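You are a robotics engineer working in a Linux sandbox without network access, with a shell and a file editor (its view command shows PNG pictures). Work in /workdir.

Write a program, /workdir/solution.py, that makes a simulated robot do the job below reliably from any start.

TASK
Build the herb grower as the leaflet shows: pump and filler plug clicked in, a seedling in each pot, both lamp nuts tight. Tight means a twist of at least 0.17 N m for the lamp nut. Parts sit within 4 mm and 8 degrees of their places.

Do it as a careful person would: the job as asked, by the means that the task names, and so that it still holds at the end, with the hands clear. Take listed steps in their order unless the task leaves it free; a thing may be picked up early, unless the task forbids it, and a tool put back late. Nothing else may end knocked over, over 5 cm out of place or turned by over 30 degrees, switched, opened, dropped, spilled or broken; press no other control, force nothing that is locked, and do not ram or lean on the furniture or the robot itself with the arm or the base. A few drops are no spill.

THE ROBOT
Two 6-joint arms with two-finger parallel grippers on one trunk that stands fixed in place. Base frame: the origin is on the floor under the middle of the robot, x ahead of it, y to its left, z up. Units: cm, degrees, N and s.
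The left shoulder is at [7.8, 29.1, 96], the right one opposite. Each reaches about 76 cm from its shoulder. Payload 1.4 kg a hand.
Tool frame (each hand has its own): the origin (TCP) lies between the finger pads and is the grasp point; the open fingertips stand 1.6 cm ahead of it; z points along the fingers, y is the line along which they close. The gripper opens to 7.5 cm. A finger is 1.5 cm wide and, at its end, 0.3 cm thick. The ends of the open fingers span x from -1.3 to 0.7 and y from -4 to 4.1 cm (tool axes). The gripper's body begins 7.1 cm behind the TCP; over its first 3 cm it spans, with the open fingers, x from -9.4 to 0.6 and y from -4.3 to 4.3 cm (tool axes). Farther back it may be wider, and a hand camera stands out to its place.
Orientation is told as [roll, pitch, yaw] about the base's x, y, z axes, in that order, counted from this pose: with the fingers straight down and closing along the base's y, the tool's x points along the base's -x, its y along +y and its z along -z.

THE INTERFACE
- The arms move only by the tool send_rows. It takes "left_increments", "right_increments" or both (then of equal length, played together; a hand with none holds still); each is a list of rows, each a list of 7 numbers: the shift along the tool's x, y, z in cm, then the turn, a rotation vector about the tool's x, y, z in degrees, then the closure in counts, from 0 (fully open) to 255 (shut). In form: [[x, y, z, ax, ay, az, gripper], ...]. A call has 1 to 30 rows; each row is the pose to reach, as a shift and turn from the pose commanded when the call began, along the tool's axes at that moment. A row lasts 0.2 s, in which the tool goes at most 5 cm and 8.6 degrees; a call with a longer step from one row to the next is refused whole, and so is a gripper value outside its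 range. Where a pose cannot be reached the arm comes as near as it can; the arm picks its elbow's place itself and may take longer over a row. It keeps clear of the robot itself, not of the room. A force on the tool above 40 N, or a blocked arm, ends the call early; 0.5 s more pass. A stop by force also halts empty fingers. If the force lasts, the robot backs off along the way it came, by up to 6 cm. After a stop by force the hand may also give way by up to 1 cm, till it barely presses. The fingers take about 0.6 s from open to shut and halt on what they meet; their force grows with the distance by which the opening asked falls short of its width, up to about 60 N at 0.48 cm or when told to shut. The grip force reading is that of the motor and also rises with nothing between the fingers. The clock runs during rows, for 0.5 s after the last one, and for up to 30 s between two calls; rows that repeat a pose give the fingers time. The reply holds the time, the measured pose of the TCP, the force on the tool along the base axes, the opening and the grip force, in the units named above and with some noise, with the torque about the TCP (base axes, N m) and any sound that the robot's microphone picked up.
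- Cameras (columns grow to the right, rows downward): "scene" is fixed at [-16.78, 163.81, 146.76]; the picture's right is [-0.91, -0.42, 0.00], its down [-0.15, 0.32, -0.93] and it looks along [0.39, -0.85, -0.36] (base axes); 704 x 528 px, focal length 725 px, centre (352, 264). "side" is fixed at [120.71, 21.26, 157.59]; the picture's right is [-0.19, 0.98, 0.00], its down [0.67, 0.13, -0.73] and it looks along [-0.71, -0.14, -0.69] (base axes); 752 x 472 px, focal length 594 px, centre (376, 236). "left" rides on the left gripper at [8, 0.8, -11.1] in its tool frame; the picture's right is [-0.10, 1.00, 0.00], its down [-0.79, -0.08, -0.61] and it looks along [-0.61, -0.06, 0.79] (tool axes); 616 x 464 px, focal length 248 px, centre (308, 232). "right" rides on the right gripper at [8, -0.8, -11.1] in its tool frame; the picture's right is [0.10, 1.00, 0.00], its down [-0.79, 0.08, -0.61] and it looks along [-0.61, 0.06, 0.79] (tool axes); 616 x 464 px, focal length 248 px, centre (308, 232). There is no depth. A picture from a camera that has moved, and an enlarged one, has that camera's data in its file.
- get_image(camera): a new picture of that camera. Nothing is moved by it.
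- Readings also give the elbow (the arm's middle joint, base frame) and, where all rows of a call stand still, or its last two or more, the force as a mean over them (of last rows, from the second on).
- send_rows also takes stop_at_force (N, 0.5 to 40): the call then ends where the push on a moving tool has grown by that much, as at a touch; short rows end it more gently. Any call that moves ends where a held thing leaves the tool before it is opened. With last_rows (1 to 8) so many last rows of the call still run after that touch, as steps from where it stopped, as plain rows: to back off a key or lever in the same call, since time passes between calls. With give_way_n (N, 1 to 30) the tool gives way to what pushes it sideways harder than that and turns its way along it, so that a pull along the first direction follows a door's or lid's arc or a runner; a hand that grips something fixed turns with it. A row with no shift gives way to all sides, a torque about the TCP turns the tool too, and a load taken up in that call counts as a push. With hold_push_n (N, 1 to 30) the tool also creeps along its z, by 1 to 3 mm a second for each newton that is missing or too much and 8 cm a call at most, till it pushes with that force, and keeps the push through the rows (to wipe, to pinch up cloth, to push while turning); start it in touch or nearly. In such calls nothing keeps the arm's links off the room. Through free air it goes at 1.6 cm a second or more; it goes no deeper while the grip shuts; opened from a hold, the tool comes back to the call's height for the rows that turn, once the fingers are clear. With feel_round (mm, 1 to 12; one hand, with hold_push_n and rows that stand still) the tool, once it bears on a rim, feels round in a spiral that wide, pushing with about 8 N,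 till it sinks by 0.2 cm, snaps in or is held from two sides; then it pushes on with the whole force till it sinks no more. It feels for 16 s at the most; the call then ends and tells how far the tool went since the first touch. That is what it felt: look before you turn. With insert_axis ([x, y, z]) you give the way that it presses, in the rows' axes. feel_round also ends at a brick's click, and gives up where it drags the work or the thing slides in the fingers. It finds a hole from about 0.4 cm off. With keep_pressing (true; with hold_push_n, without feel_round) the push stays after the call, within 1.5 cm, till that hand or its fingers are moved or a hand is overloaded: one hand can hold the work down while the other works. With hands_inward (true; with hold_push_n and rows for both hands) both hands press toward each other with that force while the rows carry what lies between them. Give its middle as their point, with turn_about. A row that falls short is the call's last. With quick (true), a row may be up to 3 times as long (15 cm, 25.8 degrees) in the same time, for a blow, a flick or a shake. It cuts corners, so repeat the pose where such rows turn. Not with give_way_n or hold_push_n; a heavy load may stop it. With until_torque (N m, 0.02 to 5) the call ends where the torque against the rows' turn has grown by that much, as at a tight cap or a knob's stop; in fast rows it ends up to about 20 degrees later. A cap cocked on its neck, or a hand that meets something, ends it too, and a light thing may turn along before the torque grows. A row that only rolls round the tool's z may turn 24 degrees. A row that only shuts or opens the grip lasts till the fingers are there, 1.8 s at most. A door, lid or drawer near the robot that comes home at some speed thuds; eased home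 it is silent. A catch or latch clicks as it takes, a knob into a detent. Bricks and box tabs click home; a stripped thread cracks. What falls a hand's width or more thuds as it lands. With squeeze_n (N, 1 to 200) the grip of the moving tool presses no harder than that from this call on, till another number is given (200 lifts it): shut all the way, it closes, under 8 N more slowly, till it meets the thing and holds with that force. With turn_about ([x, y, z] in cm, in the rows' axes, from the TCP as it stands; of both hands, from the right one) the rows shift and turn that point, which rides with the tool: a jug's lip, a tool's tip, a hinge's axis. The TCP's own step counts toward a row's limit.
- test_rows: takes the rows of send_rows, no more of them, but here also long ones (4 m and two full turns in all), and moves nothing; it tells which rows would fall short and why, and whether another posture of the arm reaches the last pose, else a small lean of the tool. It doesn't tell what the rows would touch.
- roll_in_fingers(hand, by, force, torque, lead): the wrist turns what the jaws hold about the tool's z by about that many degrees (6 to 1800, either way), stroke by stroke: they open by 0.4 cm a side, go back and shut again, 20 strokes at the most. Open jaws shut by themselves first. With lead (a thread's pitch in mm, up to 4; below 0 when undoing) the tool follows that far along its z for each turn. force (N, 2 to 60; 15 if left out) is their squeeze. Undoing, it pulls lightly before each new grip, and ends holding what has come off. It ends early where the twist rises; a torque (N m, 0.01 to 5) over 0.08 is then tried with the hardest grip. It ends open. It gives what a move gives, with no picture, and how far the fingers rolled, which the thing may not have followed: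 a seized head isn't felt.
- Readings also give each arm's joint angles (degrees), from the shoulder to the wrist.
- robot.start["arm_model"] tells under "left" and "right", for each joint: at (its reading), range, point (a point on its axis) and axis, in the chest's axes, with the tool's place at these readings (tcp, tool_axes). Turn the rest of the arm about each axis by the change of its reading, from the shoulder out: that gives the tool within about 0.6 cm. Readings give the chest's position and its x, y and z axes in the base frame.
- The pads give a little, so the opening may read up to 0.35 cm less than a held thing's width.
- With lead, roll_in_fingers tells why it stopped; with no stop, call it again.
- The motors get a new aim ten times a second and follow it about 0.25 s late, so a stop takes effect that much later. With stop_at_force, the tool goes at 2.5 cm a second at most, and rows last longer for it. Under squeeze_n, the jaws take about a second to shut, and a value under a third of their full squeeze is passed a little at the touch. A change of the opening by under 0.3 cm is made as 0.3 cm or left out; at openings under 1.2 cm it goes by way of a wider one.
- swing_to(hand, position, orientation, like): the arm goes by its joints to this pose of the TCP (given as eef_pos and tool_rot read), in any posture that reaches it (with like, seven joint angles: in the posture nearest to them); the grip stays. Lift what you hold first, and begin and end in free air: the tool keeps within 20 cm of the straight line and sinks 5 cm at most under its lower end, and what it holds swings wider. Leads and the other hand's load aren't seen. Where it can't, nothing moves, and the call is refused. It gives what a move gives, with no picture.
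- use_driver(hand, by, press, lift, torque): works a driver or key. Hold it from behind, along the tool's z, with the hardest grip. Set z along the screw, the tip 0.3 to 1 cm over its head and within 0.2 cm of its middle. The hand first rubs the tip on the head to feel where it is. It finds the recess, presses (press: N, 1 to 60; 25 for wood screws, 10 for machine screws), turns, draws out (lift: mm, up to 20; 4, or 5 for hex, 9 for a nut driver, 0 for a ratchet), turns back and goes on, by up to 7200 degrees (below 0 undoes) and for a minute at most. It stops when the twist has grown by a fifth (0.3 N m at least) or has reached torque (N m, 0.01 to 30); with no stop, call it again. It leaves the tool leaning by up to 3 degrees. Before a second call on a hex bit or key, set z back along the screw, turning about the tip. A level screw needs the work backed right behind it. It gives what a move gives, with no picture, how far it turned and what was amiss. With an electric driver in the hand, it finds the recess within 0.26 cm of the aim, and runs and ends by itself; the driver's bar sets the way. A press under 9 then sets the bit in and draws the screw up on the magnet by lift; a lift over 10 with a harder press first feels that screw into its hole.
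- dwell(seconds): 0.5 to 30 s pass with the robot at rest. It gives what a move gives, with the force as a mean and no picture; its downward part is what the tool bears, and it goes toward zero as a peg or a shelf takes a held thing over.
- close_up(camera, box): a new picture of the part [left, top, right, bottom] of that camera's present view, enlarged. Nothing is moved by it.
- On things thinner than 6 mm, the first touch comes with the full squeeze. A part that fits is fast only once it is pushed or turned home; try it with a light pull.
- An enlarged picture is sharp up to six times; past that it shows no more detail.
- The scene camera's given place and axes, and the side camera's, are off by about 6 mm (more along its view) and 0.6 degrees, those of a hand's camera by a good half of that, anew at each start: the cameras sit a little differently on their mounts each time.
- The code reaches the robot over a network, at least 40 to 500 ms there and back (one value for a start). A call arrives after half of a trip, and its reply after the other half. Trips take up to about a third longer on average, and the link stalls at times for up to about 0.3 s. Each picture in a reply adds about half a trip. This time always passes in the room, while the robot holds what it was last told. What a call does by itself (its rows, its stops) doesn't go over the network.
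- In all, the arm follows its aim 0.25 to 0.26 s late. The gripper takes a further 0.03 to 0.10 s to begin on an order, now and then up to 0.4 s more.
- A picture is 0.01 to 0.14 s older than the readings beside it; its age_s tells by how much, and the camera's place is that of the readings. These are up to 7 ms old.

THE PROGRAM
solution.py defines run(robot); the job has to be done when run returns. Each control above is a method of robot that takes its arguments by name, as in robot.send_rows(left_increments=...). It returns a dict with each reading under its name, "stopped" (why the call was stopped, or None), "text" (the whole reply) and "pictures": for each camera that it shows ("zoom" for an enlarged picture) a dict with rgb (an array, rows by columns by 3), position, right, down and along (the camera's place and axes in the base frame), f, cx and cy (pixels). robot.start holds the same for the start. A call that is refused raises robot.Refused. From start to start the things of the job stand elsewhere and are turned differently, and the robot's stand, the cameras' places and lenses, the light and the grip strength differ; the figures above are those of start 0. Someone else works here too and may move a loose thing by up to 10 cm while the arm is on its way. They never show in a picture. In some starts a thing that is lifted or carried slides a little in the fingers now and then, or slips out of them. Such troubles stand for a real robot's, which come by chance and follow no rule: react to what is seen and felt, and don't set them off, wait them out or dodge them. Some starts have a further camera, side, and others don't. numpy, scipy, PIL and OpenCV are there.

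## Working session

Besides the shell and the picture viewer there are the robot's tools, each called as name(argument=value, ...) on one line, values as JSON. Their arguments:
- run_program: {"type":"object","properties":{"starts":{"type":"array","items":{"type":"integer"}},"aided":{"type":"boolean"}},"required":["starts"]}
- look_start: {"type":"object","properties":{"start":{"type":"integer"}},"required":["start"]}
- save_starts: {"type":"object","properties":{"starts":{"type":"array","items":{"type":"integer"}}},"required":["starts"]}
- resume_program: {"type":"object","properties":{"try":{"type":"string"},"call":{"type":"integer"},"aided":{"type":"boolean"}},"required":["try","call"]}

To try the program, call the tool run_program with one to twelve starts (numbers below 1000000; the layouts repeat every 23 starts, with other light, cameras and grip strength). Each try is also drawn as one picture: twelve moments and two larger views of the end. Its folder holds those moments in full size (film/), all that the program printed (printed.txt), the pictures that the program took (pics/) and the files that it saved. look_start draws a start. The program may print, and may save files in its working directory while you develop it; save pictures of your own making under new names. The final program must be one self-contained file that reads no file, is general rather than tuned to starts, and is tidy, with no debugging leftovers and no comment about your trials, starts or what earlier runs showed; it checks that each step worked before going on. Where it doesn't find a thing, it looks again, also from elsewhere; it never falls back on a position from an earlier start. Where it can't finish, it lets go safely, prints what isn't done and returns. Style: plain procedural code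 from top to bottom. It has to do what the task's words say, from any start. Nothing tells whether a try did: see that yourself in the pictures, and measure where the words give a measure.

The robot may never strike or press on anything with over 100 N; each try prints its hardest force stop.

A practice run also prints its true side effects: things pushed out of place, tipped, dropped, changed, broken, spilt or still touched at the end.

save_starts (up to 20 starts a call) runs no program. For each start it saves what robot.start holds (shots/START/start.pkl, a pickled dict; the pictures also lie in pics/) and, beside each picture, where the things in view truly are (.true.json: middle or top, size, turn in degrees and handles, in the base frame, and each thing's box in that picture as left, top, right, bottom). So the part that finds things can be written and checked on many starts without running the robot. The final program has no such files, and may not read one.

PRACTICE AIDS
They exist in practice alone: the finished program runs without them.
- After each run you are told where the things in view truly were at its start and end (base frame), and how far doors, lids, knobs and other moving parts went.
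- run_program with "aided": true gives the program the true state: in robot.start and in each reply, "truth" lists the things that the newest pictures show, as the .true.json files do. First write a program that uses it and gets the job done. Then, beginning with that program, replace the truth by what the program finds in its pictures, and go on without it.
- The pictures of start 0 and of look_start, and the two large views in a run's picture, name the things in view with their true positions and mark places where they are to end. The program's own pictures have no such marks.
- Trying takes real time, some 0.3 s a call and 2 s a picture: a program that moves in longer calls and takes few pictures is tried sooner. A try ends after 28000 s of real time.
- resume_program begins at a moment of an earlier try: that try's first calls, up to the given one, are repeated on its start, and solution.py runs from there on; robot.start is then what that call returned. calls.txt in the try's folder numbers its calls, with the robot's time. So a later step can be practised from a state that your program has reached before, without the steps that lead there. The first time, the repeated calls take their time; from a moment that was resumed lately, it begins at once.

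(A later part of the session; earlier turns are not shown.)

```bash
cd /workdir && cat src/skills.py
```

```text
# ---------------------------------------------------------------- fine moves

# The joints' stiffness in N m a radian, and the angles by which their friction can hold them off their aim.
STIFFNESS = np.array([80.0, 80.0, 80.0, 10.0, 10.0, 10.0])
STICKING = np.array([0.3, 0.3, 0.5, 0.7, 0.7, 0.6])


def led(hand, T):
    """The pose to aim at: as far beyond the one wanted as the joints' friction calls for, if that is in reach."""
    poses = (pose(T[:3, 3] + lead[:3], turn(lead[3:]) @ T[:3, :3]) for lead in np.outer((1, 0.5), ARMS[hand]["lead"]))
    return next((beyond for beyond in poses if reach(hand, beyond, 0.5) is not None), T)


def miss_of(hand, T):
    return np.r_[T[:3, 3] - ARMS[hand]["T"][:3, 3], turn_of(T @ inv(ARMS[hand]["T"]))]


def glide(hand, T, step=1.0):
    follow(hand, path_through(hand, in_steps(ARMS[hand]["aim"], [led(hand, T)], step, 6)))
    return miss_of(hand, T)


def home_in(hand, T, within, tries=4):
    for _ in range(tries):
        miss = glide(hand, T)
        say('   home', miss, ARMS[hand]["force"])  # DEV
        if np.all(np.abs(miss) < within * np.array([1, 1, 1.5, 8, 8, 8])):
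            return
        ARMS[hand]["lead"] += 0.7 * np.clip(miss, -0.5, 0.5)


def lift(hand, rise):
    """Raise a hand, as far as it can go of the way asked."""
    ARMS[hand]["lead"] = np.zeros(6)
    for share in (1, 0.7, 0.4):
        above = over(hand, ARMS[hand]["T"], share * rise)
        if above is not None:
            glide(hand, above)
            return


def set_fingers(hand, width, squeeze=200):
    arm = ARMS[hand]
    arm["counts"] = counts_for(width)
    for _ in range(4):
        before = arm["width"]
        with contextlib.suppress(Trouble):
            send({hand: [arm["command"]]}, squeeze_n=squeeze)
        say('   fingers', arm["width"], JOB["reply"][hand + "_grip_force"], arm["force"])  # DEV
        if min(abs(arm["width"] - before), abs(arm["width"] - width)) < 0.12:
            return


def shut_on(hand, kind):
    """Shut the fingers on a part.

    They move by jerks of 0.3 cm or more. On a seedling they make just one, which ends in a light hold: the opening
    asked is the one at which it will end, so that no second jerk follows."""
    arm, width = ARMS[hand], WIDTHS[kind]
    if kind != "seedling":
        set_fingers(hand, width - 1, SQUEEZES[kind])
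        return
    for _ in range(10):
        set_fingers(hand, width + 0.23)
        if arm["width"] > width + 0.13:
            set_fingers(hand, 0.4 * width + 0.6 * arm["width"] - 0.165, SQUEEZES[kind])
            force = JOB["reply"][hand + "_grip_force"]
            if force > 1.5:
                return
            if force < 0.5:
                width -= 0.03
        set_fingers(hand, width + CHANCE.uniform(0.7, 1.3))


def grips(hand, kind):
    return -0.6 < ARMS[hand]["width"] - WIDTHS[kind] < 0.35 and JOB["reply"][hand + "_grip_force"] > 0.6


def bearing(hand, q, point, force):
    """How far the joints have to be asked beyond where they are, to push with a force at a point."""
    _, places, axes = chain(hand, q)
    return np.degrees(np.cross(axes, point - places) @ force / 100 / STIFFNESS)


def press(hand, T, point, force):
    """Bear straight down on a point from a tool pose, then ease off."""
    q, = path_through(hand, [T])
    beyond = bearing(hand, q, point, -force * UP)
    follow(hand, [q + share * beyond for share in (0.3, 0.53, 0.77, 1, 1, 1, 0.5, 0.5 / force)])
    say(' pressed', force, miss_of(hand, T), ARMS[hand]["force"], JOB["clicked"])  # DEV


# ---------------------------------------------------------------- close looks

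def look(cameras, points, margin):
    """Enlarged views of some points and what is round them, from those of the cameras that have any in their picture."""
    return [take(camera, np.vstack([points + margin * way for way in ALL_NUDGES[:, :3]])) for camera in cameras
            for view in [camera_now(camera)] if in_picture(view, *project(view, points), 10).any()]


def corners_of(body):
    return apply(body["T"], body["shape"]["skin"])


def grower():
    """The tank and all that has been built onto it. Each has its seat, which is its pose in the tank's frame."""
    return [body for body in JOB["scene"] if "seat" in body]


def whole_grower(doubt=1.0):
    """The grower as a group to be fitted, with each part put back on its seat."""
    T = of_kind("tank")[0]["T"]
    for body in grower():
        body["T"] = T @ body["seat"]
    return grower(), (0.15 * doubt, 0.15 * doubt, 0.03, 0.02, 0.02, 0.6 * doubt), T


def refit(views, groups, reaches=(0.5, 0.25, 0.12), steady=False):
    """Fit bodies anew, but let none that is round spin about its axis."""
    round_ones = [(body, body["T"]) for group in groups for body in group[0] if is_round(body)]
    lines = fit(views, groups, JOB["scene"], reaches, steady)
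    for body, before in round_ones:
        body["T"] = body["T"] @ pose(R=turn(-turn_of(inv(before) @ body["T"]) * UP))
    if not steady: shot(views, lines); say('  refit', *['%s n%d m%.2f w%.2f %s |' % (g[0][0]['kind'], g[0][0]['seen'], g[0][0]['match'], g[0][0]['weakest'], truly(g[0][0])) for g in groups])  # DEV


def track_grower(views):
    """Fit the grower where it stood, or farther off if it fits much better there, as it does after a push."""
    tank = of_kind("tank")[0]

    def tried(T, reaches):
        tank["T"] = T
        refit(views, [whole_grower()], reaches, True)
        return sum(body["seen"] * body["match"] for body in grower()), tank["T"]
    stood = tank["T"]
    score, pushed = tried(stood, (1.0, 0.5, 0.25, 0.15))
    if score > 20 + 1.15 * tried(stood, (0.3, 0.15))[0]:
        say('  pushed', pushed[:3, 3] - stood[:3, 3])  # DEV
        tried(pushed, (0.15,))


def try_tilts(body, middle, views):
    """Fit a round part with its axis pointing every way, and take the best fit if it is a good one."""
    others = [other for other in JOB["scene"] if other is not body]
    guesses = [dict(body, T=tilted(body["shape"], middle, tilt, yaw)) for tilt in range(20, 180, 35) for yaw in range(0, 360, 45)]
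    for guess in guesses:
        fit(views, [alone(guess, 0.4, 0.4, 0.2, 20, 20, 20)], others, (0.9, 0.7, 0.5, 0.25, 0.12), True)
    best = max(guesses, key=lambda guess: guess["weakest"])
    say('tilts', *['%d %.2f %.2f |' % (angle(g["T"][:3, 2], UP), g["match"], g["weakest"]) for g in sorted(guesses, key=lambda g: -g["weakest"])[:8]])  # DEV
    if best["match"] > 0.65 and best["weakest"] > 0.5:
        body.update(best, T=unspun(best), square=False)


def sight(hand, body):
    """Look closely at a loose part and correct its pose. It is given up as lost if it isn't there."""
    doubt = (0.4, 0.4, 0.03, 1, 1, 4) if body["square"] else (0.4, 0.4, 0.1, 5, 5, 5)
    middle, views = middle_of(body), look([hand], corners_of(body), 1.5)
    refit(views, [alone(body, *doubt)], (0.9, 0.5, 0.25, 0.12))
    if body["weakest"] < 0.45 and is_round(body):
        try_tilts(body, middle, views)
    if body["weakest"] < 0.45 * 0.85 ** JOB["attempt"]:
        lose(body)
        raise Trouble("the %s isn't where it was" % body["kind"])


def is_gone(body):
    """Whether the last views should have shown a body and didn't."""
    return body["seen"] > 40 and body["weakest"] < 0.3 * 0.85 ** JOB["attempt"]


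def has_moved():
    """Whether the last views missed the plainest part of the grower, which is the deck once that is on, and hardly found the tank."""
    tank = of_kind("tank")[0]
    return is_gone(next((deck for deck in of_kind("deck") if "seat" in deck), tank)) and (tank["seen"] < 60 or tank["weakest"] < 0.7)


def lose(body):
    forget(body)
    body.pop("seat", None)
    JOB["lost"][body["kind"]] = body


def follow_slip(hand, views):
    """Try whether a load that was just fitted fits better as slid or swung between the fingers, and leave it so if it does."""
    arm, body = ARMS[hand], ARMS[hand]["load"]
    pad, last, seen = arm["T"] @ pose(PAD * UP), arm["T"] @ arm["grasp"], max(body["seen"], 60)

    def score():
        return body["match"] * min(1, math.sqrt(body["seen"] / seen))
    step = min(20, 90 / np.linalg.norm(corners_of(body) - pad[:3, 3], axis=1).max())
    slips = list(itertools.product((0 * UP, -0.9 * UP), sorted(step * np.arange(-4, 5), key=abs)))
    best, T, slipped = max(score() + 0.12, 0.45), body["T"], False
    say('  slip? held %.2f' % score())  # DEV
    for slide, swing in slips + [(side * np.cross(UP, pad[:3, 1]), 0) for side in (-1.6, 1.6)]:
        if best < (0.8 if slipped else 0.95) and abs(swing) < 45:
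            body["T"] = shifted(about(pad[:3, 3], swing * pad[:3, 1]) @ last, slide)
            refit(views, [([body], LOOSE_HOLD, pad)], (1.0, 0.6, 0.3, 0.12), True)
            if score() > best:
                best, T, slipped = score(), body["T"], True
    if slipped: say('  SLIPPED %.2f' % best, gap(T, arm["T"] @ arm["taken"]))  # DEV
    body["T"] = T
    return slipped


def measure(hand, points, host=None):
    """Find how a load sits in the hand, and where the part of the grower stands that is to take it."""
    arm, body = ARMS[hand], ARMS[hand]["load"]
    if not grips(hand, body["kind"]):
        raise Trouble("the %s has left the fingers" % body["kind"])
    views = look(HANDS if host else [hand], points, 12 if body["kind"] == "deck" else 4)
    groups = [([body], FIRM_HOLD, arm["T"] @ pose(PAD * UP))]
    if host:
        track_grower(views)
        groups.append(alone(host, 0.1, 0.1, 0.02, 0.01, 0.01, 0.3))
    body["T"] = arm["T"] @ arm["taken"]
    refit(views, groups, (0.4, 0.25, 0.12))
    if follow_slip(hand, views):
        refit(views, groups, (0.35, 0.2, 0.12))
        arm["taken"] = inv(arm["T"]) @ body["T"]
    arm["grasp"] = inv(arm["T"]) @ body["T"]
    if host and (has_moved() if host["kind"] == "tank" else is_gone(host) and host["match"] < 0.6):
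        raise Trouble("the %s isn't where it was" % host["kind"])


# ---------------------------------------------------------------- taking and putting

# How far a load may be from where it is believed to be in the fingers, along and about the tool's axes.
FIRM_HOLD, LOOSE_HOLD = (0.12, 0.06, 0.12, 1, 2, 1), (0.6, 0.06, 0.6, 1.5, 12, 1.5)


def lift_load(hand):
    """Raise a load. Near the table's edge it is also taken in over the table, as far as there is room for that."""
    arm, world, rim = ARMS[hand], world_for(hand), rim_of("table")
    start = shifted(arm["T"], 1.5 * UP)

    def margin(T):
        return cv2.pointPolygonTest(rim, T[:2, 3], True)
    goals = [shifted(start, 3.5 * UP + far * turn(heading * UP)[0]) for far in (8, 6, 4) for heading in range(0, 360, 20)]
    for goal in sorted((goal for goal in goals if margin(start) < min(8, margin(goal) - 2)), key=margin, reverse=True):
        path = [reach(hand, T) for T in [between(arm["T"], start, 0.5), start] + in_steps(start, [goal], 1.2)]
        if all(q is not None for q in path) and all(room_at(hand, q, arm["width"], world, carried_by(hand)) > 0.8 for q in path[2:]):
            arm["lead"] = np.zeros(6)
            say('inward', margin(start), margin(goal))  # DEV
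            follow(hand, path)
            return
    say('upward', margin(start))  # DEV
    lift(hand, 5)


def pick(hand, body, T):
    arm, kind = ARMS[hand], body["kind"]
    hold = inv(body["T"]) @ T
    park(other_of(hand))
    hover(hand, T, 5, opening_for(kind, False))
    sight(hand, body)
    if max(np.divide(gap(T, body["T"] @ hold), (0.4, 4))) > 1 and \
            crowding(hand, body["T"] @ hold, 5, opening_for(kind, False), world_for(hand)) == np.inf:
        raise Trouble("the %s lies otherwise than it seemed to" % kind)
    T = body["T"] @ hold
    home_in(hand, pose(0.6 * T[:3, 3] + 0.4 * arm["T"][:3, 3], T[:3, :3]), 0.2)
    home_in(hand, T, 0.1, 3)
    shut_on(hand, kind)
    if not grips(hand, kind):
        set_fingers(hand, opening_for(kind, False))
        lose(body)
        raise Trouble("the fingers missed the %s" % kind)
    off = pose(-PAD * UP) @ inv(arm["T"]) @ T @ pose(PAD * UP)
    grasp = pose(PAD * UP + off[:3, 3] * [1, 0, 1], turn(turn_of(off) * [0, 1, 0])) @ pose(-PAD * UP) @ inv(hold)
    arm.update(load=body, grasp=grasp, taken=grasp, sources=[body["T"]] if body["square"] else [])
    lift_load(hand)


def carry(hand, station, seated):
    """Bring a load over a place, turned as suits the arm best. Gives that turn."""
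    arm, kind = ARMS[hand], ARMS[hand]["load"]["kind"]
    world, rise = world_with(hand, arm["load"], station), rise_of(kind, seated)
    tools = station @ spins_of(kind) @ inv(arm["grasp"])
    widths = opening_for(kind, seated) - np.array([0.3, 0])
    costs = [cost + (cost < np.inf and min(crowding(hand, shifted(T, 0.4 * UP), rise - 0.4, width, world) for width in widths))
             for T, cost in zip(tools, awkwardness(hand, tools))]
    if min(costs) == np.inf:
        raise Trouble("the %s can't be put there as it is held" % kind)
    best = np.argmin(costs + CHANCE.uniform(0, 4 * JOB["attempt"], len(costs)))
    hover(hand, tools[best], rise)
    return spins_of(kind)[best]


def offer(hand, station, host=None):
    """Bring a load over a place, told in the frame of its host if it has one, and look at it there.

    Gives the place, turned as the load is."""
    arm = ARMS[hand]
    for _ in range(3):
        place = host["T"] @ station if host else station
        spin, before = carry(hand, place, bool(host)), arm["grasp"]
        measure(hand, np.vstack([corners_of(arm["load"]), place[:3, 3] + 3 * UP]), host)
        if max(np.divide(gap(inv(before), inv(arm["grasp"])), (0.4, 5))) < 1:
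            break
    return station @ spin


def let_go(hand, rise, seated):
    arm = ARMS[hand]
    kind, arm["load"] = arm["load"]["kind"], None
    set_fingers(hand, opening_for(kind, seated))
    lift(hand, rise)


def set_down(hand, rest):
    arm, body = ARMS[hand], ARMS[hand]["load"]
    rest = offer(hand, rest)
    T = rest @ inv(arm["grasp"])
    home_in(hand, shifted(T, 0.8 * UP), 0.15)
    glide(hand, shifted(T, -0.1 * UP), 0.4)
    let_go(hand, 5, False)
    body.update(T=rest, square=True)
    sight(hand, body)


def set_down_anywhere(hand):
    """Put a load down at the nearest free place that the hand can get to, else where it came from, else with one edge first."""
    arm, body = ARMS[hand], ARMS[hand]["load"]
    kind = body["kind"]

    def cost(rest):
        return awkwardness(hand, rest @ spins_of(kind) @ inv(arm["grasp"])).min() + math.dist(rest[:3, 3], arm["T"][:3, 3]) / 8
    for rest in (rest for tipped in (0, 20, 45) for rest in sorted(free_rests(body, 80, tipped), key=cost)[:15] + arm["sources"]):
        with contextlib.suppress(Trouble):
            set_down(hand, rest)
        if not (arm["load"] and grips(hand, kind)):
            break
    if arm["load"]:
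        raise Trouble("the %s can't be put down" % kind)


def put_aside(body, away_from):
    for rest in free_rests(body, 60):
        plan = clearances(rest[None, :3, 3], away_from + grower(), 10)[0] > 9 and rest[2, 2] > 0.9 and plan_moves(body, rest, [])
        if plan and plan[3] < 25:
            pick(plan[0], body, plan[1])
            set_down(plan[0], rest)
            return


def clear_site(tank):
    """Move aside each nut that would be hard to get at once the lamp stands."""
    lamp = [dict(kind="lamp", shape=SHAPES[kind], T=tank["T"] @ pose([x, 0, height]))
            for kind, _, places, height, _ in STEPS if kind in ("post", "bar") for x in places]
    for nut in of_kind("nut"):
        now = plan_moves(nut, nut["T"], [])
        JOB["scene"] += lamp
        then = plan_moves(nut, nut["T"], [])
        del JOB["scene"][-len(lamp):]
        say('site', middle_of(nut), now and now[3], then and then[3])  # DEV
        if now and (not then or then[3] > max(now[3] + 8, 30)):
            put_aside(nut, [dict(tank, T=shifted(tank["T"], 10 * unit(tank["T"][:3, 3] * [1, 1, 0])))])


# ---------------------------------------------------------------- fetching parts, also those that lie awkwardly

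# Tool poses that put the shut fingertips on the origin.
HOOKS = np.array([pose(R=tool_turn(*angles)) @ pose(-1.55 * UP)
                  for angles in itertools.product(range(-120, 121, 15), range(0, 51, 10), range(-50, 51, 10))])


def drag(hand, behind, beyond):
    """Lower the shut fingers behind a part and move them across, taking it along."""
    home_in(hand, shifted(behind, 1.4 * UP), 0.2, 1)
    home_in(hand, behind, 0.2, 2)
    glide(hand, shifted(beyond, np.clip(glide(hand, beyond, 0.7)[:3], -1.2, 1.2) * [1, 1, 0.5]))
    say('pulled', miss_of(hand, beyond), ARMS[hand]["force"])  # DEV
    glide(hand, between(beyond, behind, 0.2))
    lift(hand, 4)


def nudge(body):
    """Push a part a little way toward free room on the table, so that it comes to lie otherwise."""
    middle, plans = middle_of(body), []
    middle[2] = max(middle[2], JOB["mat"] + 0.55)
    floors = ("table", "mat") if corners_of(body)[:, 2].min() > JOB["mat"] - 0.4 else ("table",)
    others = [other for other in JOB["scene"] if other is not body and other["kind"] not in floors]
    for way in (turn(heading * UP)[0] for heading in range(0, 360, 30)):
        back = ((corners_of(body) - middle) @ way).min()
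        room = clearances(corners_of(body) + 2.5 * way, others, 4).min()
        if room > 0.3 and clearances(np.r_[(middle + 10 * way)[:2], JOB["table"]][None], of_kind("table"))[0] < 0.1:
            tools = np.array([pose(middle + (back + by) * way) @ HOOKS for by in (-1.4, 1.6)])
            for hand in HANDS:
                cost = awkwardness(hand, tools).sum(0) + 20 * (HOOKS[:, :3, 2] @ way) ** 2 + CHANCE.uniform(0, 10) - 3 * room
                plans += [(cost[i], hand, tools[:, i]) for i in np.argsort(cost)[:6]]
    for cost, hand, tools in sorted(plans, key=lambda plan: plan[0]):
        world = world_with(hand, body, shifted(body["T"], -10 * UP))
        if cost < np.inf and sum(crowding(hand, tool, 4, 0, world) for tool in tools) < np.inf:
            say('nudge', hand, cost, tools[:, :3, 3].ravel(), tools[0, :3, 2])  # DEV
            park(other_of(hand))
            hover(hand, tools[0], 4, 0.2)
            drag(hand, *tools)
            return


def plan_draw(bar, seat):
    """How best to hook the shut fingers behind the bar and draw it nearer: the hand, its two poses and the bar's last one."""
    others = world_of([body for body in JOB["scene"] if body["kind"] not in ("table", "mat", "bar", "nut")], [])
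    T, plans = bar["T"], []
    far = np.sign(T[:2, 1] @ T[:2, 3])
    for x in (-14.5, 0, 14.5):
        for pull in range(2, 11):
            way = -far * pull
            drawn = T @ (about(np.array([-0.6 * x, 0, 0]), np.degrees(way / (1.6 * x)) * UP) if x else pose([0, way, 0]))
            if room_of([dict(bar, T=drawn)], others) < 0.2:
                break
            plan = plan_moves(bar, seat, [], drawn)
            tools = np.array([pose(apply(T, [x, far * y, 0.55])) @ HOOKS for y in (3.3, 2.7 - pull)])
            for hand in HANDS:
                cost = awkwardness(hand, tools).sum(0) + 20 * (HOOKS[:, :3, 2] @ T[:3, 1]) ** 2
                plans += [((plan[3] if plan else 70) + cost[i] / 2 - 2 * pull, hand, tools[:, i], drawn) for i in np.argsort(cost)[:6]]
    for cost, hand, tools, drawn in sorted(plans, key=lambda plan: plan[0]):
        world = world_with(hand, bar, shifted(T, -2 * UP))
        if cost < np.inf and sum(crowding(hand, tool, 4, 0, world) for tool in tools) < np.inf:
            print('   draw', round(cost, 1), hand, tools[:, :3, 3].ravel(), tools[0, :3, 2], turn_of(drawn @ inv(T)), joints_for(hand, tools[0]).round())  # DEV
            return hand, *tools, drawn
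    return None


def draw_bar(bar, hand, behind, near, drawn):
    swept = [dict(bar, T=between(bar["T"], drawn, share)) for share in (0.3, 0.7, 1)]
    for nut in of_kind("nut"):
        if clearances(middle_of(nut)[None], swept, 5)[0] < 4:
            put_aside(nut, swept)
    park(other_of(hand))
    hover(hand, behind, 4, 0.2)
    before = bar["T"]
    sight(hand, bar)
    if max(np.divide(gap(before, bar["T"]), (0.5, 2))) > 1:
        return
    drag(hand, behind, near)
    bar["T"] = drawn
    refit([take(hand)], [alone(bar, 1.5, 1.5, 0.03, 0.1, 0.1, 6)], (2.5, 1.5, 0.8, 0.4, 0.2))


def draw_tank(tank):
    """Slide the grower toward the robot by its sockets, one after the other, to make room behind it."""
    far = np.sign(tank["T"][:2, 1] @ tank["T"][:2, 3])
    others = world_of([body for body in JOB["scene"] if "seat" not in body and body["kind"] not in ("table", "mat")], [])
    goals = (tank["T"] @ pose([x, -far * y, 0]) for y in (4, 2.5) for x in (0, 2.5, -2.5, 5, -5))
    goal = next((goal for goal in goals if room_of([dict(tank, T=goal)], others) > 0.4), None)
    if goal is None:
        raise Trouble("there is no room to get at the bar")
    for socket in np.outer(SOCKETS, [1.03, 0, 0]) + 4 * UP:
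        holds = [pose(socket, tool_turn(*angles)) @ pose(-PAD * UP)
                 for angles in itertools.product((0, 180), range(-60, 61, 10), (0, -12, 12))]
        ways = [(awkwardness(hand, goal @ hold) + crowding(hand, tank["T"] @ hold, 4, 4.5, world), hand, hold)
                for hand in HANDS for world in [world_with(hand, tank, tank["T"])] for hold in holds]
        cost, hand, hold = min(ways, key=lambda way: way[0])
        if cost == np.inf:
            continue
        park(other_of(hand))
        hover(hand, tank["T"] @ hold, 4, 4.5)
        track_grower(look([hand], corners_of(tank), 3))
        home_in(hand, tank["T"] @ hold, 0.2)
        set_fingers(hand, 3.3)
        glide(hand, shifted(goal @ hold, np.clip(glide(hand, goal @ hold, 0.5)[:3], -1.2, 1.2) * [1, 1, 0]), 0.5)
        say('slid', hand, hold[:3, 2], miss_of(hand, goal @ hold), ARMS[hand]["force"])  # DEV
        glide(hand, ARMS[hand]["T"])
        set_fingers(hand, 4.5)
        lift(hand, 4)
        find_grower(tank)


def bring(kind, seat):
    """Get a loose part into a hand so that it can be put on a seat, by way of other places if need be. Gives the hand."""
    for _ in range(9):
        loose = sorted((body for body in of_kind(kind) if "seat" not in body), key=lambda body: math.dist(middle_of(body), seat[:3, 3]))
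        plans = [(*plan, body) for body in loose for plan in [plan_moves(body, seat, [])] if plan]
        for count, body in enumerate(loose * 2):
            if all(plan[3] > (100 if kind == "bar" else 48 if count else 32) for plan in plans):
                plans += [(*plan, body) for plan in [plan_moves(body, seat, free_rests(body))] if plan]
        if plans:
            hand, T, rest, cost, body = min(plans, key=lambda plan: plan[3])
            say('take', kind, hand, cost, middle_of(body), 'tilt %d' % angle(body["T"][:3, 2], UP), 'tool', T[:3, 2], 'rest', rest is not None and rest[:3, 3])  # DEV
            pick(hand, body, T)
            if rest is None:
                return hand
            set_down(hand, rest)
        elif kind == "bar" and loose[0]["square"]:
            draw = plan_draw(loose[0], seat)
            if draw:
                draw_bar(loose[0], *draw)
            else:
                draw_tank(*of_kind("tank"))
                raise Trouble("the tank stood too near the bar")
        elif JOB["grace"] < 0.75:
            JOB["grace"] += 0.1
        elif loose:
            if JOB["attempt"]:
                nudge(loose[0])
            lose(loose[0])
            break
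    raise Trouble("no way was found to get the %s to its seat" % kind)
```

```bash
cd /workdir && cat src/job.py && grep -n -i -A12 '"post"' src/parts.py | head -80
```

```text
# ---------------------------------------------------------------- getting to know the table

def find_ground(views):
    points = calibrate(views)
    note(JOB["reply"])
    table = find_table(views, points)
    JOB["scene"] = of_kind("trunk") + [table, find_board(points, table)]
    learn_gains(views, JOB["wood"], WOOD_RGB, 35)
    JOB["scene"] += find_fittings(views)


def look_at(spot, toward=UP):
    """A view of a spot from about a direction, in a list that is empty if there is none to be had."""
    hand = nearer_hand(spot)
    with contextlib.suppress(Trouble):
        park(other_of(hand))
    return [take(hand)] if aim(hand, spot, 23, toward) else []


def sweep(count):
    """Views of spots that zigzag along the mat."""
    spots = [(x, 8 * (-1) ** i - 3, JOB["mat"] + 5) for i, x in enumerate(np.linspace(-46, 46, count))]
    return [view for spot in apply(of_kind("mat")[0]["T"], spots) for view in look_at(spot)]


def get_to_know():
    """Learn the arms' faults and find everything, by a look round and then closer looks all over the mat."""
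    views = survey()
    find_ground(views)
    JOB["scene"].append(dict(of_kind("mat")[0], kind="unknown", shape=shape(solid(block(60, 25, JOB["mat"], JOB["mat"] + 7)))))
    views += sweep(14)
    find_ground(views)
    find_parts(views)
    if missing(COUNTS):
        views += sweep(11)
        find_parts(views)
    if missing(["tank"]):
        raise Trouble("the tank can't be found")
    of_kind("tank")[0].update(seat=pose(), fast=True)
    for hand in HANDS:
        face_tank(hand)
        with contextlib.suppress(Trouble):
            park(hand)
    say('found', *['\n   %s m%.2f w%.2f %d %s' % (b["kind"], b["match"], b["weakest"], b["square"], truly(b, JOB["robot"].start.get("truth"))) for b in of_kind(*COUNTS)])  # DEV


def circle(place):
    """Views from several sides of the table under a place, and of the place itself if it is high above it."""
    spots = [np.r_[place[:2], JOB["mat"] + 5]] * 4 + [place] * 2 * int(place[2] > JOB["mat"] + 12)
    return [view for i, spot in enumerate(spots) for view in look_at(spot, 1.8 * UP + turn([0, 0, 90 * i + 35 * JOB["attempt"]])[0])]


def look_for(kind):
    """Look for a missing part: round the place where it was lost, which the arms keep clear of, then all over the mat."""
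    wanted, views = len(missing([kind])), []
    lost = JOB["lost"].get(kind, *of_kind("tank"))
    ghost = dict(kind="unknown", shape=lost["shape"], T=lost["T"])
    for wider in (False, True):
        if len(missing([kind])) == wanted:
            JOB["scene"].append(ghost)
            try:
                views += sweep(9 + JOB["attempt"] % 4) if wider else circle(middle_of(lost))
            finally:
                forget(ghost)
            find_parts(views)
        if len(missing([kind])) == wanted:
            find_fallen(views, kind, middle_of(lost))
    say('looked', len(views), 'missing', missing(COUNTS), JOB["scene"][-1]["kind"], truly(JOB["scene"][-1]))  # DEV
    if all("seat" in body for body in of_kind(kind)):
        raise Trouble("the %s can't be found" % kind)


def find_grower(tank):
    """Find the grower after it has been moved, by fitting it from many poses round its last one."""
    for hand in HANDS:
        park(hand)
    last, results, views = tank["T"], [], look(JOB["lenses"], corners_of(tank), 13)
    for x, y, yaw in itertools.product(range(-8, 9, 4), range(-8, 9, 4), (-20, 0, 20)):
        tank["T"] = last @ pose([x, y, 0], turn(yaw * UP))
        refit(views, [whole_grower(20)], (3, 1.8, 1, 0.5, 0.25), True)
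        results.append((sum(body["seen"] * body["weakest"] for body in grower()), tank["T"]))
    say('grower', *['%d %s' % (r[0], r[1][:2, 3]) for r in sorted(results, key=lambda r: -r[0])[:12]])  # DEV
    tank["T"] = max(results, key=lambda result: result[0])[1]
    refit(views, [whole_grower()])
    if has_moved():
        tank["T"] = last
        whole_grower()
        raise Trouble("the tank can't be found")
    for hand in HANDS:
        face_tank(hand)


def watch_grower():
    """See that the grower stands where it did, and that no part has come off it."""
    tank = of_kind("tank")[0]
    views = look(HANDS, np.vstack([corners_of(body) for body in grower()]), 3)
    track_grower(views)
    refit(views, [whole_grower()], (0.3, 0.15))
    say('WATCH', *['%s %d %.2f %.2f |' % (b["kind"], b["seen"], b["match"], b["weakest"]) for b in grower()])  # DEV
    if has_moved():
        find_grower(tank)
        return
    for body in [body for body in grower() if is_gone(body) and "fast" not in body]:
        check_seat(body, tank, body["seat"])


# ---------------------------------------------------------------- the job

# The leaflet's steps: the part, the part that takes it, its places along that part, its height on it and how it is put.
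STEPS = (("pump", "tank", (0,), 0.77, snap_in), ("deck", "tank", (0,), 5.3, insert), ("plug", "deck", (0,), 2.47, snap_in),
         ("pot", "deck", POT_HOLES, -2.15, drop_in), ("seedling", "pot", (0,), 0.33, drop_in),
         ("post", "tank", SOCKETS, 2.4, insert), ("bar", "tank", (0,), 17.35, hang_bar), ("nut", "post", (0,), 16.23, start_nut))


def part_on(kind, host, seat):
    """The part that has been put on a seat, or an empty one."""
    return next((body for body in of_kind(kind) if "seat" in body and gap(body["T"], host["T"] @ seat)[0] < 2), {})


def is_done(body):
    """Whether a part is on its seat and, if it is a nut, tight."""
    return "seat" in body and (body["kind"] != "nut" or "fast" in body)


def steps_left():
    """What is still to be done on the parts that are in place, in order. Of like seats, the farthest from their parts come first."""
    steps = []
    for kind, host_kind, places, height, put in STEPS:
        source = np.mean([middle_of(body) for body in of_kind(kind, "tank")], axis=0)
        seats = [(host, pose([x, 0, height])) for host in of_kind(host_kind) if "seat" in host for x in places]
        seats.sort(key=lambda pair: -math.dist((pair[0]["T"] @ pair[1])[:3, 3], source))
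        steps += [(kind, host, seat, put) for host, seat in seats if not is_done(part_on(kind, host, seat))]
    return steps


def recover():
    """Take stock after a trouble and draw the hands back."""
    for hand, arm in ARMS.items():
        if arm["load"]:
            ask("dwell", seconds=1)
            if not grips(hand, arm["load"]["kind"]):
                lose(arm["load"])
                let_go(hand, 0, False)
        elif arm["counts"] > counts_for(arm["width"] - 0.5):
            set_fingers(hand, arm["width"] + 1.4)
        if room_at(hand, arm["true"], arm["width"], world_for(hand), carried_by(hand)) < 2.5:
            lift(hand, 4)


def empty_hands(kept_kind=None):
    for hand, arm in ARMS.items():
        if arm["load"] and arm["load"]["kind"] != kept_kind:
            set_down_anywhere(hand)


def seat_part(kind, host, seat, put):
    """Fetch a part, put it on its seat and check it there. One that is still held is set down and taken anew every other time."""
    empty_hands(kind if JOB["attempt"] % 2 else None)
    hand = next((hand for hand in HANDS if ARMS[hand]["load"]), None)
    if not hand:
        if missing([kind]):
            look_for(kind)
            for body in of_kind(kind) if kind not in ("pump", "plug") else ():
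                place = shifted(seat, np.clip((inv(host["T"] @ seat) @ body["T"])[2, 3], 0, THREAD * (kind == "nut")) * UP)
                if "seat" not in body and gap(body["T"], host["T"] @ place)[0] < 0.6 and body["T"][2, 2] > 0.98:
                    return check_seat(body, host, place)
        if kind == "post":
            clear_site(host)
        hand = bring(kind, host["T"] @ (leaning(host, seat) if kind == "bar" else seat))
    keep('holding ' + kind)  # DEV
    JOB["tries"][hand] += 1
    return check_seat(ARMS[hand]["load"], host, put(hand, host, seat))


def build():
    """Go through the steps, trying again after whatever goes wrong."""
    for _ in range(70):
        try:
            keep('STEP')  # DEV
            if JOB["attempt"]:
                recover()
            watch_grower()
            if not steps_left():
                return
            kind, host, seat, put = steps_left()[0]
            body = part_on(kind, host, seat) or seat_part(kind, host, seat, put)
            if kind == "nut":
                screw_down(body, host, seat)
            begin_step()
        except (Trouble, JOB["robot"].Refused) as trouble:
            say('TROUBLE', trouble)  # DEV
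            print("Trouble:", trouble)
            JOB["attempt"] += 1
            if JOB["attempt"] == 12:
                raise
    raise Trouble("parts keep coming off")


def run(robot):
    resumed(robot)  # DEV
    begin(robot)
    try:
        get_to_know()
        build()
        twists = " and ".join("%.2f" % nut["twist"] for nut in of_kind("nut"))
        print("Done: the grower is built, and the twist on its nuts read %s N m." % twists)
    except Exception as trouble:
        undone = [kind for kind, *_ in STEPS if sum(map(is_done, of_kind(kind))) < COUNTS[kind]]
        print("Not done: %s, because %s." % (", ".join(undone), trouble))
    for action, *arguments in ((recover,), (empty_hands,), (park, "left"), (park, "right")):
        with contextlib.suppress(Trouble, robot.Refused):
            action(*arguments)
    say('END', len(steps_left())); final_truth()  # DEV
```

View /workdir/runs/068_start189/f0504.jpg

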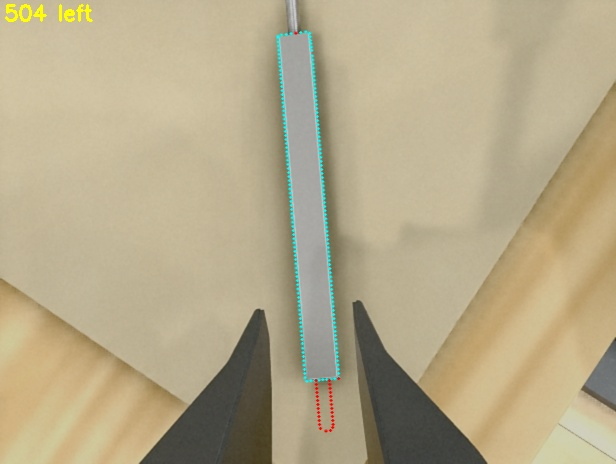

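View /workdir/runs/068_start189/f0514.jpg

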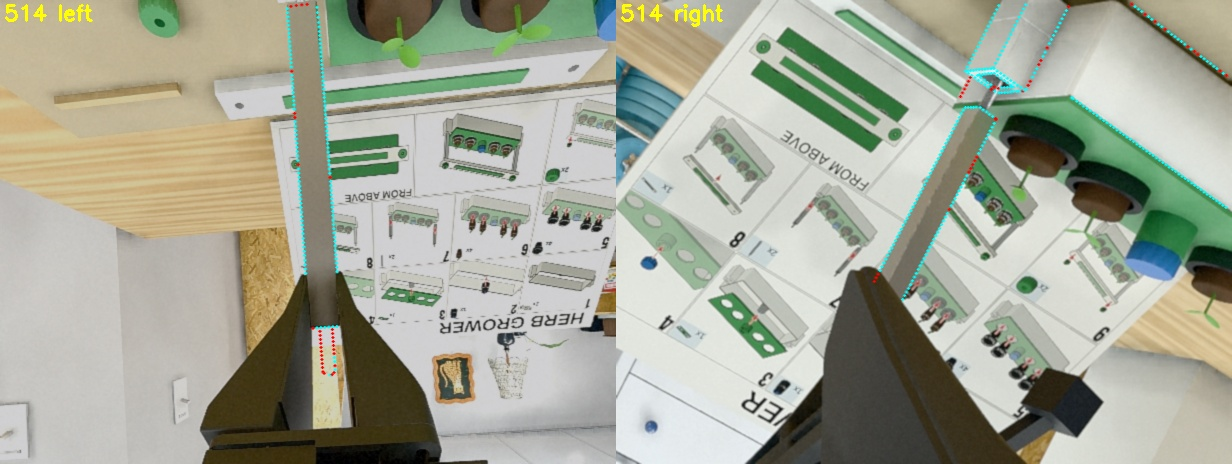

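```bash
cd /workdir && cat src/parts.py && cat src/fit.py
```

```text
# ---------------------------------------------------------------- the kit

SOCKETS = (-15.2, 15.2)
POT_HOLES = (-10.6, -5.2, 5.2, 10.6)

SHAPES = dict(
    tank=shape(solid(block(13.87, 4.96, 0, 6.0, bevel=0.25), WHITE, [hollow(block(13.62, 4.72, 0.7, 6.0), True)]),
               *[solid(block(1.24, 1.24, 0, 5.55, x=x), WHITE, [hollow(block(0.76, 0.76, 2.4, 5.55, x=x), True)])
                 for x in SOCKETS],
               solid(lathe((1.77, 0.7), (1.77, 1.33)), GREEN, [hollow(lathe((1.45, 0.7), (1.45, 1.33)))]),
               solid(lathe((1.45, 0.7), (1.45, 0.72)), OTHER, (), False)),
    deck=shape(solid(block(13.9, 5.0, 0.7, 1.03), GREEN, [hollow(lathe((1.94, 0.7), (1.94, 1.03), x=x)) for x in POT_HOLES]),
               solid(block(13.4, 4.5, 0, 0.7), GREEN, [hollow(block(13.2, 4.3, 0, 0.7))]),
               solid(lathe((1.49, 1.03), (1.49, 3.07)), GREEN, [hollow(lathe((1.0, 1.03), (1.0, 3.07)))])),
    bar=shape(solid(block(16.8, 1.9, 0, 1.28), WHITE, [hollow(lathe((0.41, 0), (0.41, 1.28), x=x)) for x in SOCKETS]),
              solid(block(10.95, 0.78, 1.28, 1.55), GREEN)),
    post=shape(solid(block(0.69, 0.69, 0, 14.95, bevel=0.06), METAL), solid(lathe((0.29, 14.95), (0.29, 17.0), (0.17, 17.15)), METAL)),
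    pot=shape(solid(lathe((1.35, 0), (1.83, 3.18)), BLACK, [hollow(lathe((1.2, 0.3), (1.65, 3.18)), True)]),
              solid(lathe((2.29, 3.18), (2.29, 4.28)), BLACK, [hollow(lathe((1.7, 3.18), (1.7, 4.28)))])),
    pump=shape(solid(lathe((1.39, 0), (1.39, 2.4)), BLACK), solid(lathe((1.22, 2.4), (1.22, 3.95)), BLACK),
               solid(lathe((0.38, 3.95), (0.38, 4.47)), BLUE)),
    seedling=shape(solid(lathe((0.95, 0), (1.47, 2.8), (1.49, 4.8)), BROWN), solid(block(0.1, 0.1, 4.8, 6.7), GREEN, (), False)),
    plug=shape(solid(lathe((0.88, 0), (0.88, 0.6)), BLUE), solid(lathe((1.45, 0.6), (1.45, 1.8)), BLUE)),
    nut=shape(solid(lathe((1.19, 0), (1.24, 0.15), (1.24, 1.05), (1.19, 1.2)), GREEN, [hollow(lathe((0.32, 0), (0.32, 1.2)))])))

COUNTS = dict(tank=1, deck=1, bar=1, post=2, pot=4, pump=1, seedling=4, plug=1, nut=2)

# The tilts at which each part can rest, and the height over the table at which it is looked for.
RESTS = dict(tank=(0,), deck=(0,), bar=(0,), post=(90,), pot=(0, 75, 180), pump=(0, 92), seedling=(0, 80),
             plug=(0, 45, 90, 180), nut=(0, 90))
HEIGHTS = dict(tank=6.3, deck=1.9, bar=2.0, post=2.4, pot=2.8, pump=1.9, seedling=2.0, plug=1.6, nut=1.2)


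# ---------------------------------------------------------------- fitting shapes to pictures

CONTRASTS = np.array([[0.33, 0.7, -0.35], [0.33, -0.7, -0.35], [0.33, 0.0, 0.7]], np.float32)
SWELL = 0.04  # how much fatter or thinner than its shape a thing may look


def outline(body, view, scene):
    """Points on the edges of a body that a view should show, with the colours expected on both sides.

    A face that is seen nearly edge on mirrors the room, so no colour is expected of it."""
    origin = view["eye"]["T"][:3, 3]
    eye = apply(inv(body["T"]), origin)
    a, b, left, right = body["shape"]["edges"].transpose(1, 0, 2)
    sees_left, sees_right = ((eye - a) * left).sum(1) > 0, ((eye - a) * right).sum(1) > 0
    shown = (sees_left != sees_right) | (sees_left & ((left * right).sum(1) < 0.5))
    a, b = a[shown], b[shown]
    sight = (a + b) / 2 - eye
    end_on = np.clip(2 * np.linalg.norm(np.cross(unit(sight), unit(b - a)), axis=1), 0.02, 1)
    spacing = np.maximum(4 * np.linalg.norm(sight, axis=1) / view["f"] / end_on, 0.05 + body["shape"]["radius"] / 80)
    local, which = along_edges(a, b, spacing)
    points = apply(body["T"], local)
    pixels, depth = project(view, points)
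    keep = in_picture(view, pixels, depth)
    if keep.sum() < 6:
        return None
    local, points, pixels, depth, which = local[keep], points[keep], pixels[keep], depth[keep], which[keep]
    tangent = unit(project(view, points + 0.01 * unit(b - a)[which] @ body["T"][:3, :3].T)[0] - pixels)
    normal = tangent[:, ::-1] * [1, -1]
    scale = view["f"] / depth
    aside = np.maximum(1.2, 0.05 * scale)[:, None] * normal
    bodies = [body] + [other for other in scene if other is not body] + view["arms"]
    met, who, colour = [v.reshape(5, -1) for v in
                        cast(origin, rays_of(view, np.vstack([pixels + k * aside for k in (0, -1, 1, -3, 3)])), bodies)]
    distance = np.linalg.norm(points - origin, axis=1)
    covered = (who > 0) & (met < distance - 0.3) & (who >= len(bodies) - len(view["arms"]))
    keep = (met[0] > distance - 0.15) & ~covered.any(0) & (who[1:3] == 0).any(0)
    keep &= (colour[1] != colour[2]) | ~np.isin(colour[1], (BLACK, BROWN))
    colour[1:3][(who[1:3] == who[3:]) & (np.abs(met[1:3] - met[3:]) * scale > 7 * np.linalg.norm(aside, axis=1))] = OTHER
    if keep.sum() < 6:
        return None
    return dict(body=body, view=view, local=local[keep], pixels=pixels[keep], normal=normal[keep], scale=scale[keep],
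                colours=colour[1:3, keep].T, outward=(who[1, keep] == 0) * 1.0 - (who[2, keep] == 0))


def search_edges(line, reach):
    """Look across an outline, `reach` cm to either side, for the three likeliest edges at each point."""
    step = np.maximum(0.6, reach * line["scale"] / 14)
    steps = np.arange(-17, 18)
    across = line["pixels"][:, None] + (step[:, None] * steps)[..., None] * line["normal"][:, None]
    sideways = (line["normal"][:, ::-1] * [1, -1] * np.maximum(1.2, 0.04 * line["scale"])[:, None])[:, None]
    rgb = sum(sample(line["view"]["smooth"], across + k * sideways) * line["view"]["gain"] for k in (-1, 0, 1)) / 3
    slope = np.linalg.norm((rgb[:, 2:] - rgb[:, :-2]) @ CONTRASTS, axis=2)
    before, here, after = slope[:, 1:-3], slope[:, 2:-2], slope[:, 3:-1]
    place = (steps[3:-3] + np.clip(0.5 * (after - before) / np.maximum(2 * here - before - after, 1e-3), -0.5, 0.5))
    place *= step[:, None]
    score = here ** 2 / (here ** 2 + 12.0 ** 2) * (here >= before) * (here > after) * (here > 4)
    score *= np.abs(place) < (reach * line["scale"] + 2)[:, None]
    suits = np.take_along_axis(colours_of(rgb), line["colours"][:, None], 2)
    unknown = line["colours"] == OTHER
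    suits -= 0.7 * suits[..., ::-1] * (unknown > unknown[:, ::-1])[:, None]
    score *= (0.15 + 0.85 * suits[:, :-6, 0]) * (0.15 + 0.85 * suits[:, 6:, 1])
    best = np.argsort(-score, axis=1)[:, :3]
    line["found"], line["score"] = np.take_along_axis(place, best, 1), np.take_along_axis(score, best, 1)


def alone(body, *doubt):
    """A group of one body, with its doubt told about its middle."""
    return [body], doubt, pose(middle_of(body))


def fit(views, groups, scene, reaches=(0.6, 0.25, 0.1), steady=False):
    """Move bodies, and within their doubt the cameras, till the outlines lie on the edges in the pictures.

    A group holds bodies that move as one, how far they may be from where they are believed to be, in cm and degrees,
    and the frame in which that is told. Each body is given the number of its outline points in view, the share of
    them that found an edge, and that share for the direction in which it is least."""
    eyes = {id(view["eye"]): view["eye"] for view in views}.values()
    bodies = [body for group in groups for body in group[0]]
    groups = groups + [([eye], (1e-3, 1e-3) if steady else eye["doubt"], eye["T"]) for eye in eyes]
    pivots = [frame[:3, 3].copy() for _, _, frame in groups]
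    number = {id(thing): i for i, group in enumerate(groups) for thing in group[0]}
    firmness = block_diag(*[frame[:3, :3] / half ** 2 @ frame[:3, :3].T for _, doubt, frame in groups
                            for half in np.repeat(doubt, 6 // len(doubt)).reshape(2, 3)])
    slots, moved = np.arange(len(firmness)).reshape(-1, 6), np.zeros(len(firmness))
    lines = []
    for reach in reaches:
        lines = [line for view in views for body in bodies for line in [outline(body, view, scene)] if line]
        for line in lines:
            search_edges(line, reach)
        for width in np.array([0.7, 0.5, 0.35, 0.25, 0.2]) * reach:
            H, g = firmness.copy(), -firmness @ moved
            for line in lines:
                body, view = line["body"], line["view"]
                C = view["eye"]["T"]
                points = apply(body["T"], line["local"])
                pixels, depth = project(view, points)
                misses = line["found"] - ((pixels - line["pixels"]) * line["normal"]).sum(1)[:, None]
                trust = line["score"] / (1 + misses ** 2 / (1 + (1.5 * width * line["scale"][:, None]) ** 2)) ** 2
                pick = np.arange(len(trust)), trust.argmax(1)
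                noise = np.hypot(0.6, 0.03 * line["scale"])
                line["off"] = np.where(line["score"][pick] > 0.08, np.abs(misses[pick]) / noise, np.inf)
                weight = trust[pick] / noise ** 2 / (3 + len(noise) / (10 * body["shape"]["radius"]))
                pull = np.c_[view["f"] * line["normal"], -((pixels - view["centre"]) * line["normal"]).sum(1)]
                pull = line["pull"] = pull / np.maximum(depth, 1)[:, None] @ C[:3, :3].T
                i, j = number[id(body)], number[id(view["eye"])]
                J = np.c_[pull, np.radians(np.cross(points - pivots[i], pull)), -pull, -np.radians(np.cross(points - pivots[j], pull))]
                k, swell = np.r_[slots[i], slots[j]], SWELL * line["outward"] * line["scale"]
                weighed = (J - np.outer(swell, swell * weight @ J) / (1 + swell * weight @ swell)) * weight[:, None]
                H[np.ix_(k, k)] += weighed.T @ J
                g[k] += weighed.T @ misses[pick]
            change = np.linalg.solve(H, g)
            moved += change
            for group, pivot, step in zip(groups, pivots, change.reshape(-1, 6)):
                for thing in group[0]:
                    thing["T"] = shifted(about(pivot, step[3:]) @ thing["T"], step[:3])
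                pivot += step[:3]
    for body in bodies:
        off = np.concatenate([line["off"] for line in lines if line["body"] is body] + [[np.inf]])
        pull = unit(np.vstack([line["pull"] for line in lines if line["body"] is body] + [UP]))
        near = off < 3.5
        shares = np.linalg.eigvals(np.linalg.solve(pull.T @ pull + np.eye(3), pull[near].T @ pull[near] + near.mean() * np.eye(3)))
        body.update(seen=len(off) - 1, match=np.mean(off < 2), weakest=shares.real.min())
    return lines
```

```bash
cd /workdir && ls dev && cat dev/wrap.py && cat dev/y4.py && cat dev/fs.py && cat dev/build.sh
```

```text
barreach.py
build.sh
carrystat.py
design.py
dims.py
dims2.py
e1.py
e2.py
e3.py
e4.py
e5.py
expbase.py
fitj.py
fm.py
free.py
fs.py
gt.py
lib.py
mock.py
mont.py
pba.py
pba2.py
pba3.py
pm.py
rep.sh
replay.py
s1.py
s2.py
s3.py
sfm.py
shapes0.py
show.sh
sub.py
survey.py
t1.py
t10.py
t11.py
t12.py
t13.py
t14.py
t15.py
t16.py
t17.py
t18.py
t19.py
t2.py
t20.py
t21.py
t22.py
t23.py
t24.py
t25.py
t26.py
t27.py
t28.py
t29.py
t3.py
t30.py
t31.py
t32.py
t33.py
t34.py
t35.py
t36.py
t37.py
t38.py
t39.py
t4.py
t40.py
t41.py
t42.py
t43.py
t44.py
t45.py
t46.py
t47.py
t5.py
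t6.py
t7.py
t8.py
t9.py
tcal.py
tfind.py
track.py
truths.py
tsweep.py
wrap.py
x1.py
x2.py
x3.py
y1.py
y2.py
y3.py
y4.py
y5.py
y9.py

import pickle, time, sys, os, traceback
np.set_printoptions(precision=2, suppress=True, linewidth=200)
DEV = dict(log=[], n=0, t0=time.time())
def _strip(r):
    return {**{k: v for k, v in r.items() if k != 'arm_model'}, 'pictures': {c: {k: v for k, v in p.items() if k != 'rgb'} for c, p in r['pictures'].items()}}
class _Proxy:
    def __init__(s, robot): s.r = robot; s.start = robot.start; s.Refused = robot.Refused
    def __getattr__(s, name):
        def f(**kw):
            try: r = getattr(s.r, name)(**kw)
            except s.Refused as e:
                print('REFUSED', name, e); raise
            DEV['n'] += 1; pickle.dump((name, kw, _strip(r)), DEV['log']); DEV['log'].flush()
            if r.get('truth'): DEV['truth'] = r['truth']
            if r.get('stopped'): print('    STOP', r['stopped'])
            extra = [l for l in r['text'].split('\n') if not l.startswith(('stopped', 'time', 'left_', 'right_', 'chest', 'taken', 'left joints', 'right joints', 'truth'))]
            if any(extra) and name == 'send_rows': print('    #%d' % DEV['n'], ' | '.join(extra)[:260])
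            return r
        return f
def say(*a): print('[%d %.0fs]' % (DEV['n'], JOB['reply']['time']), *[round(float(x), 2) if isinstance(x, float) else x for x in a], flush=True)
def keep(tag=''):
    if not DEV.get('replay'): pickle.dump(({k: v for k, v in JOB.items() if k not in ('robot', 'reply', 'views')}, ARMS), open('state_%d.pkl' % DEV['n'], 'wb'))
    say('kept', tag)
def restore(robot, run, n):
    import glob
    J, A = pickle.load(open('/workdir/runs/%s/state_%d.pkl' % (run, n), 'rb'))
    JOB.clear(); JOB.update(J, robot=robot); ARMS.update(A); note(robot.start); DEV['n'] = n; JOB.setdefault('grace', 0.4); JOB.setdefault('tries', dict.fromkeys(HANDS, 0)); JOB['lost'] = {k: v for k, v in JOB['lost'].items() if isinstance(v, dict)}
    for b in of_kind(*COUNTS): b['shape'] = SHAPES[b['kind']]
    for l in JOB['lenses'].values(): l['gain'] = np.float32(l['gain'])
    for b in of_kind('tank', 'pump', 'plug', 'nut'):
        if b.get('done') or b['kind'] == 'tank': b['fast'] = True
    for a in ARMS.values(): a.setdefault('aim', a['T']); a.setdefault('lead', np.zeros(6))
def shot(views, lines, tag=''):
    ims = []
    for v in views:
        im = np.uint8(255 * np.clip((v['smooth'] * v['gain'])[..., ::-1] / 255, 0, 1) ** 0.7).copy()
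        for l in lines:
            if l['view'] is v:
                for q, g in zip(project(v, apply(l['body']['T'], l['local']))[0], l['off'] < 2): cv2.circle(im, (int(q[0] * 16), int(q[1] * 16)), 14, (255, 255, 0) if g else (0, 0, 255), -1, cv2.LINE_AA, 4)
        im = cv2.resize(im, (616, 464)); cv2.putText(im, '%d %s %s' % (DEV['n'], v['camera'], tag), (4, 20), 0, 0.7, (0, 255, 255), 2); ims.append(im)
    if ims: cv2.imwrite('f%04d.jpg' % DEV['n'], np.hstack(ims))
NAMES = {'grower tank': 'tank', 'pot deck': 'deck', 'grow pot': 'pot', 'seedling plug': 'seedling', 'lamp post': 'post', 'lamp bar': 'bar', 'water pump': 'pump', 'filler plug': 'plug', 'lamp nut': 'nut'}
def dump_route(hand, goal):
    pickle.dump(({k: v for k, v in JOB.items() if k not in ('robot', 'reply')}, ARMS, hand, goal), open('route_%d.pkl' % DEV['n'], 'wb'))
def resumed(robot):
    if 'RESUME' in globals(): restore(robot, *RESUME); globals().update(begin=lambda r: 0, get_to_know=lambda: 0)
def final_truth():
    if DEV.get('truth'):
        for c in HANDS:
            take(c)
            for t in DEV['truth']: DEV.setdefault('all', {})[t['name'], tuple(t['centre'])] = t
        T = [t for t in DEV['all'].values() if t['name'] == 'grower tank'][0]; F = inv(pose(np.array(T['centre']) - 3 * UP, turn(T['yaw'] * UP)))
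        print('FINAL', *['%s %s %s |' % (NAMES.get(t['name']), apply(F, t['centre']).round(1), t['tilt']) for k, t in sorted(DEV['all'].items())])
def truly(b, truth=None):
    c = middle_of(b); L = [t for t in truth or DEV.get('truth') or [] if NAMES.get(t['name']) == b['kind']]
    if not L: return ''
    t = min(L, key=lambda t: np.linalg.norm(c - t['centre']))
    return 'err %s tilt %.1f/%s' % (c - t['centre'], angle(b['T'][:3, 2], UP), t['tilt'])
_print = print
def print(*a, **k):
    k.pop('flush', 0)
    if 'out' not in DEV: DEV['out'] = open('log.txt', 'w')
    _print(*a, file=DEV['out'], flush=True, **k)
_run = run
def run(robot):
    DEV.update(log=open('calls.pkl', 'wb'), n=0, t0=time.time(), truth=robot.start.get('truth'))
    pickle.dump(robot.start, DEV['log'])
    try: _run(_Proxy(robot))
    except Exception: print(traceback.format_exc()); _print(traceback.format_exc()[-700:])
    finally:
        _print('real %.0f s, cpu %.0f s, %d MB' % (time.time() - DEV['t0'], time.process_time(), __import__('resource').getrusage(0).ru_maxrss / 1024))
RESUME=('060_start112', 619)
import sys,os,glob,pickle
os.environ['OMP_NUM_THREADS']='1'; os.environ['OPENBLAS_NUM_THREADS']='1'
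import __main__ as M
for f in 'kin geo hand parts arms see fit calib survey ground find plan skills seat job'.split(): exec(compile(open('/workdir/src/%s.py'%f).read(),f,'exec'),M.__dict__)
import numpy as np, cv2; cv2.setNumThreads(1); np.set_printoptions(precision=2,suppress=True,linewidth=200)
NAMES={'grower tank':'tank','pot deck':'deck','grow pot':'pot','seedling plug':'seedling','lamp post':'post','lamp bar':'bar','water pump':'pump','filler plug':'plug','lamp nut':'nut'}
def state(f):
    J,V,T=pickle.load(open(f,'rb')); M.JOB.clear(); M.JOB.update(J)
    for v in V: v['rgb']=cv2.imread(v['file'])[...,::-1].copy(); v['smooth']=cv2.GaussianBlur(v['rgb'],(0,0),0.6)
    return V,[dict(t,kind=NAMES[t['name']]) for t in T if t['name'] in NAMES]
#!/bin/bash
# usage: build.sh [dev file replacing job's run]
cd /workdir; : > tmp/sol.py
for f in kin geo hand parts arms see fit calib survey ground find plan skills seat job; do [ -f src/$f.py ] && cat src/$f.py >> tmp/sol.py; done
if [ "$1" = final ]; then grep -v '# DEV$' tmp/sol.py > solution.py; else cat tmp/sol.py "$@" dev/wrap.py > solution.py; fi
python -m py_compile solution.py; wc -l solution.py
```

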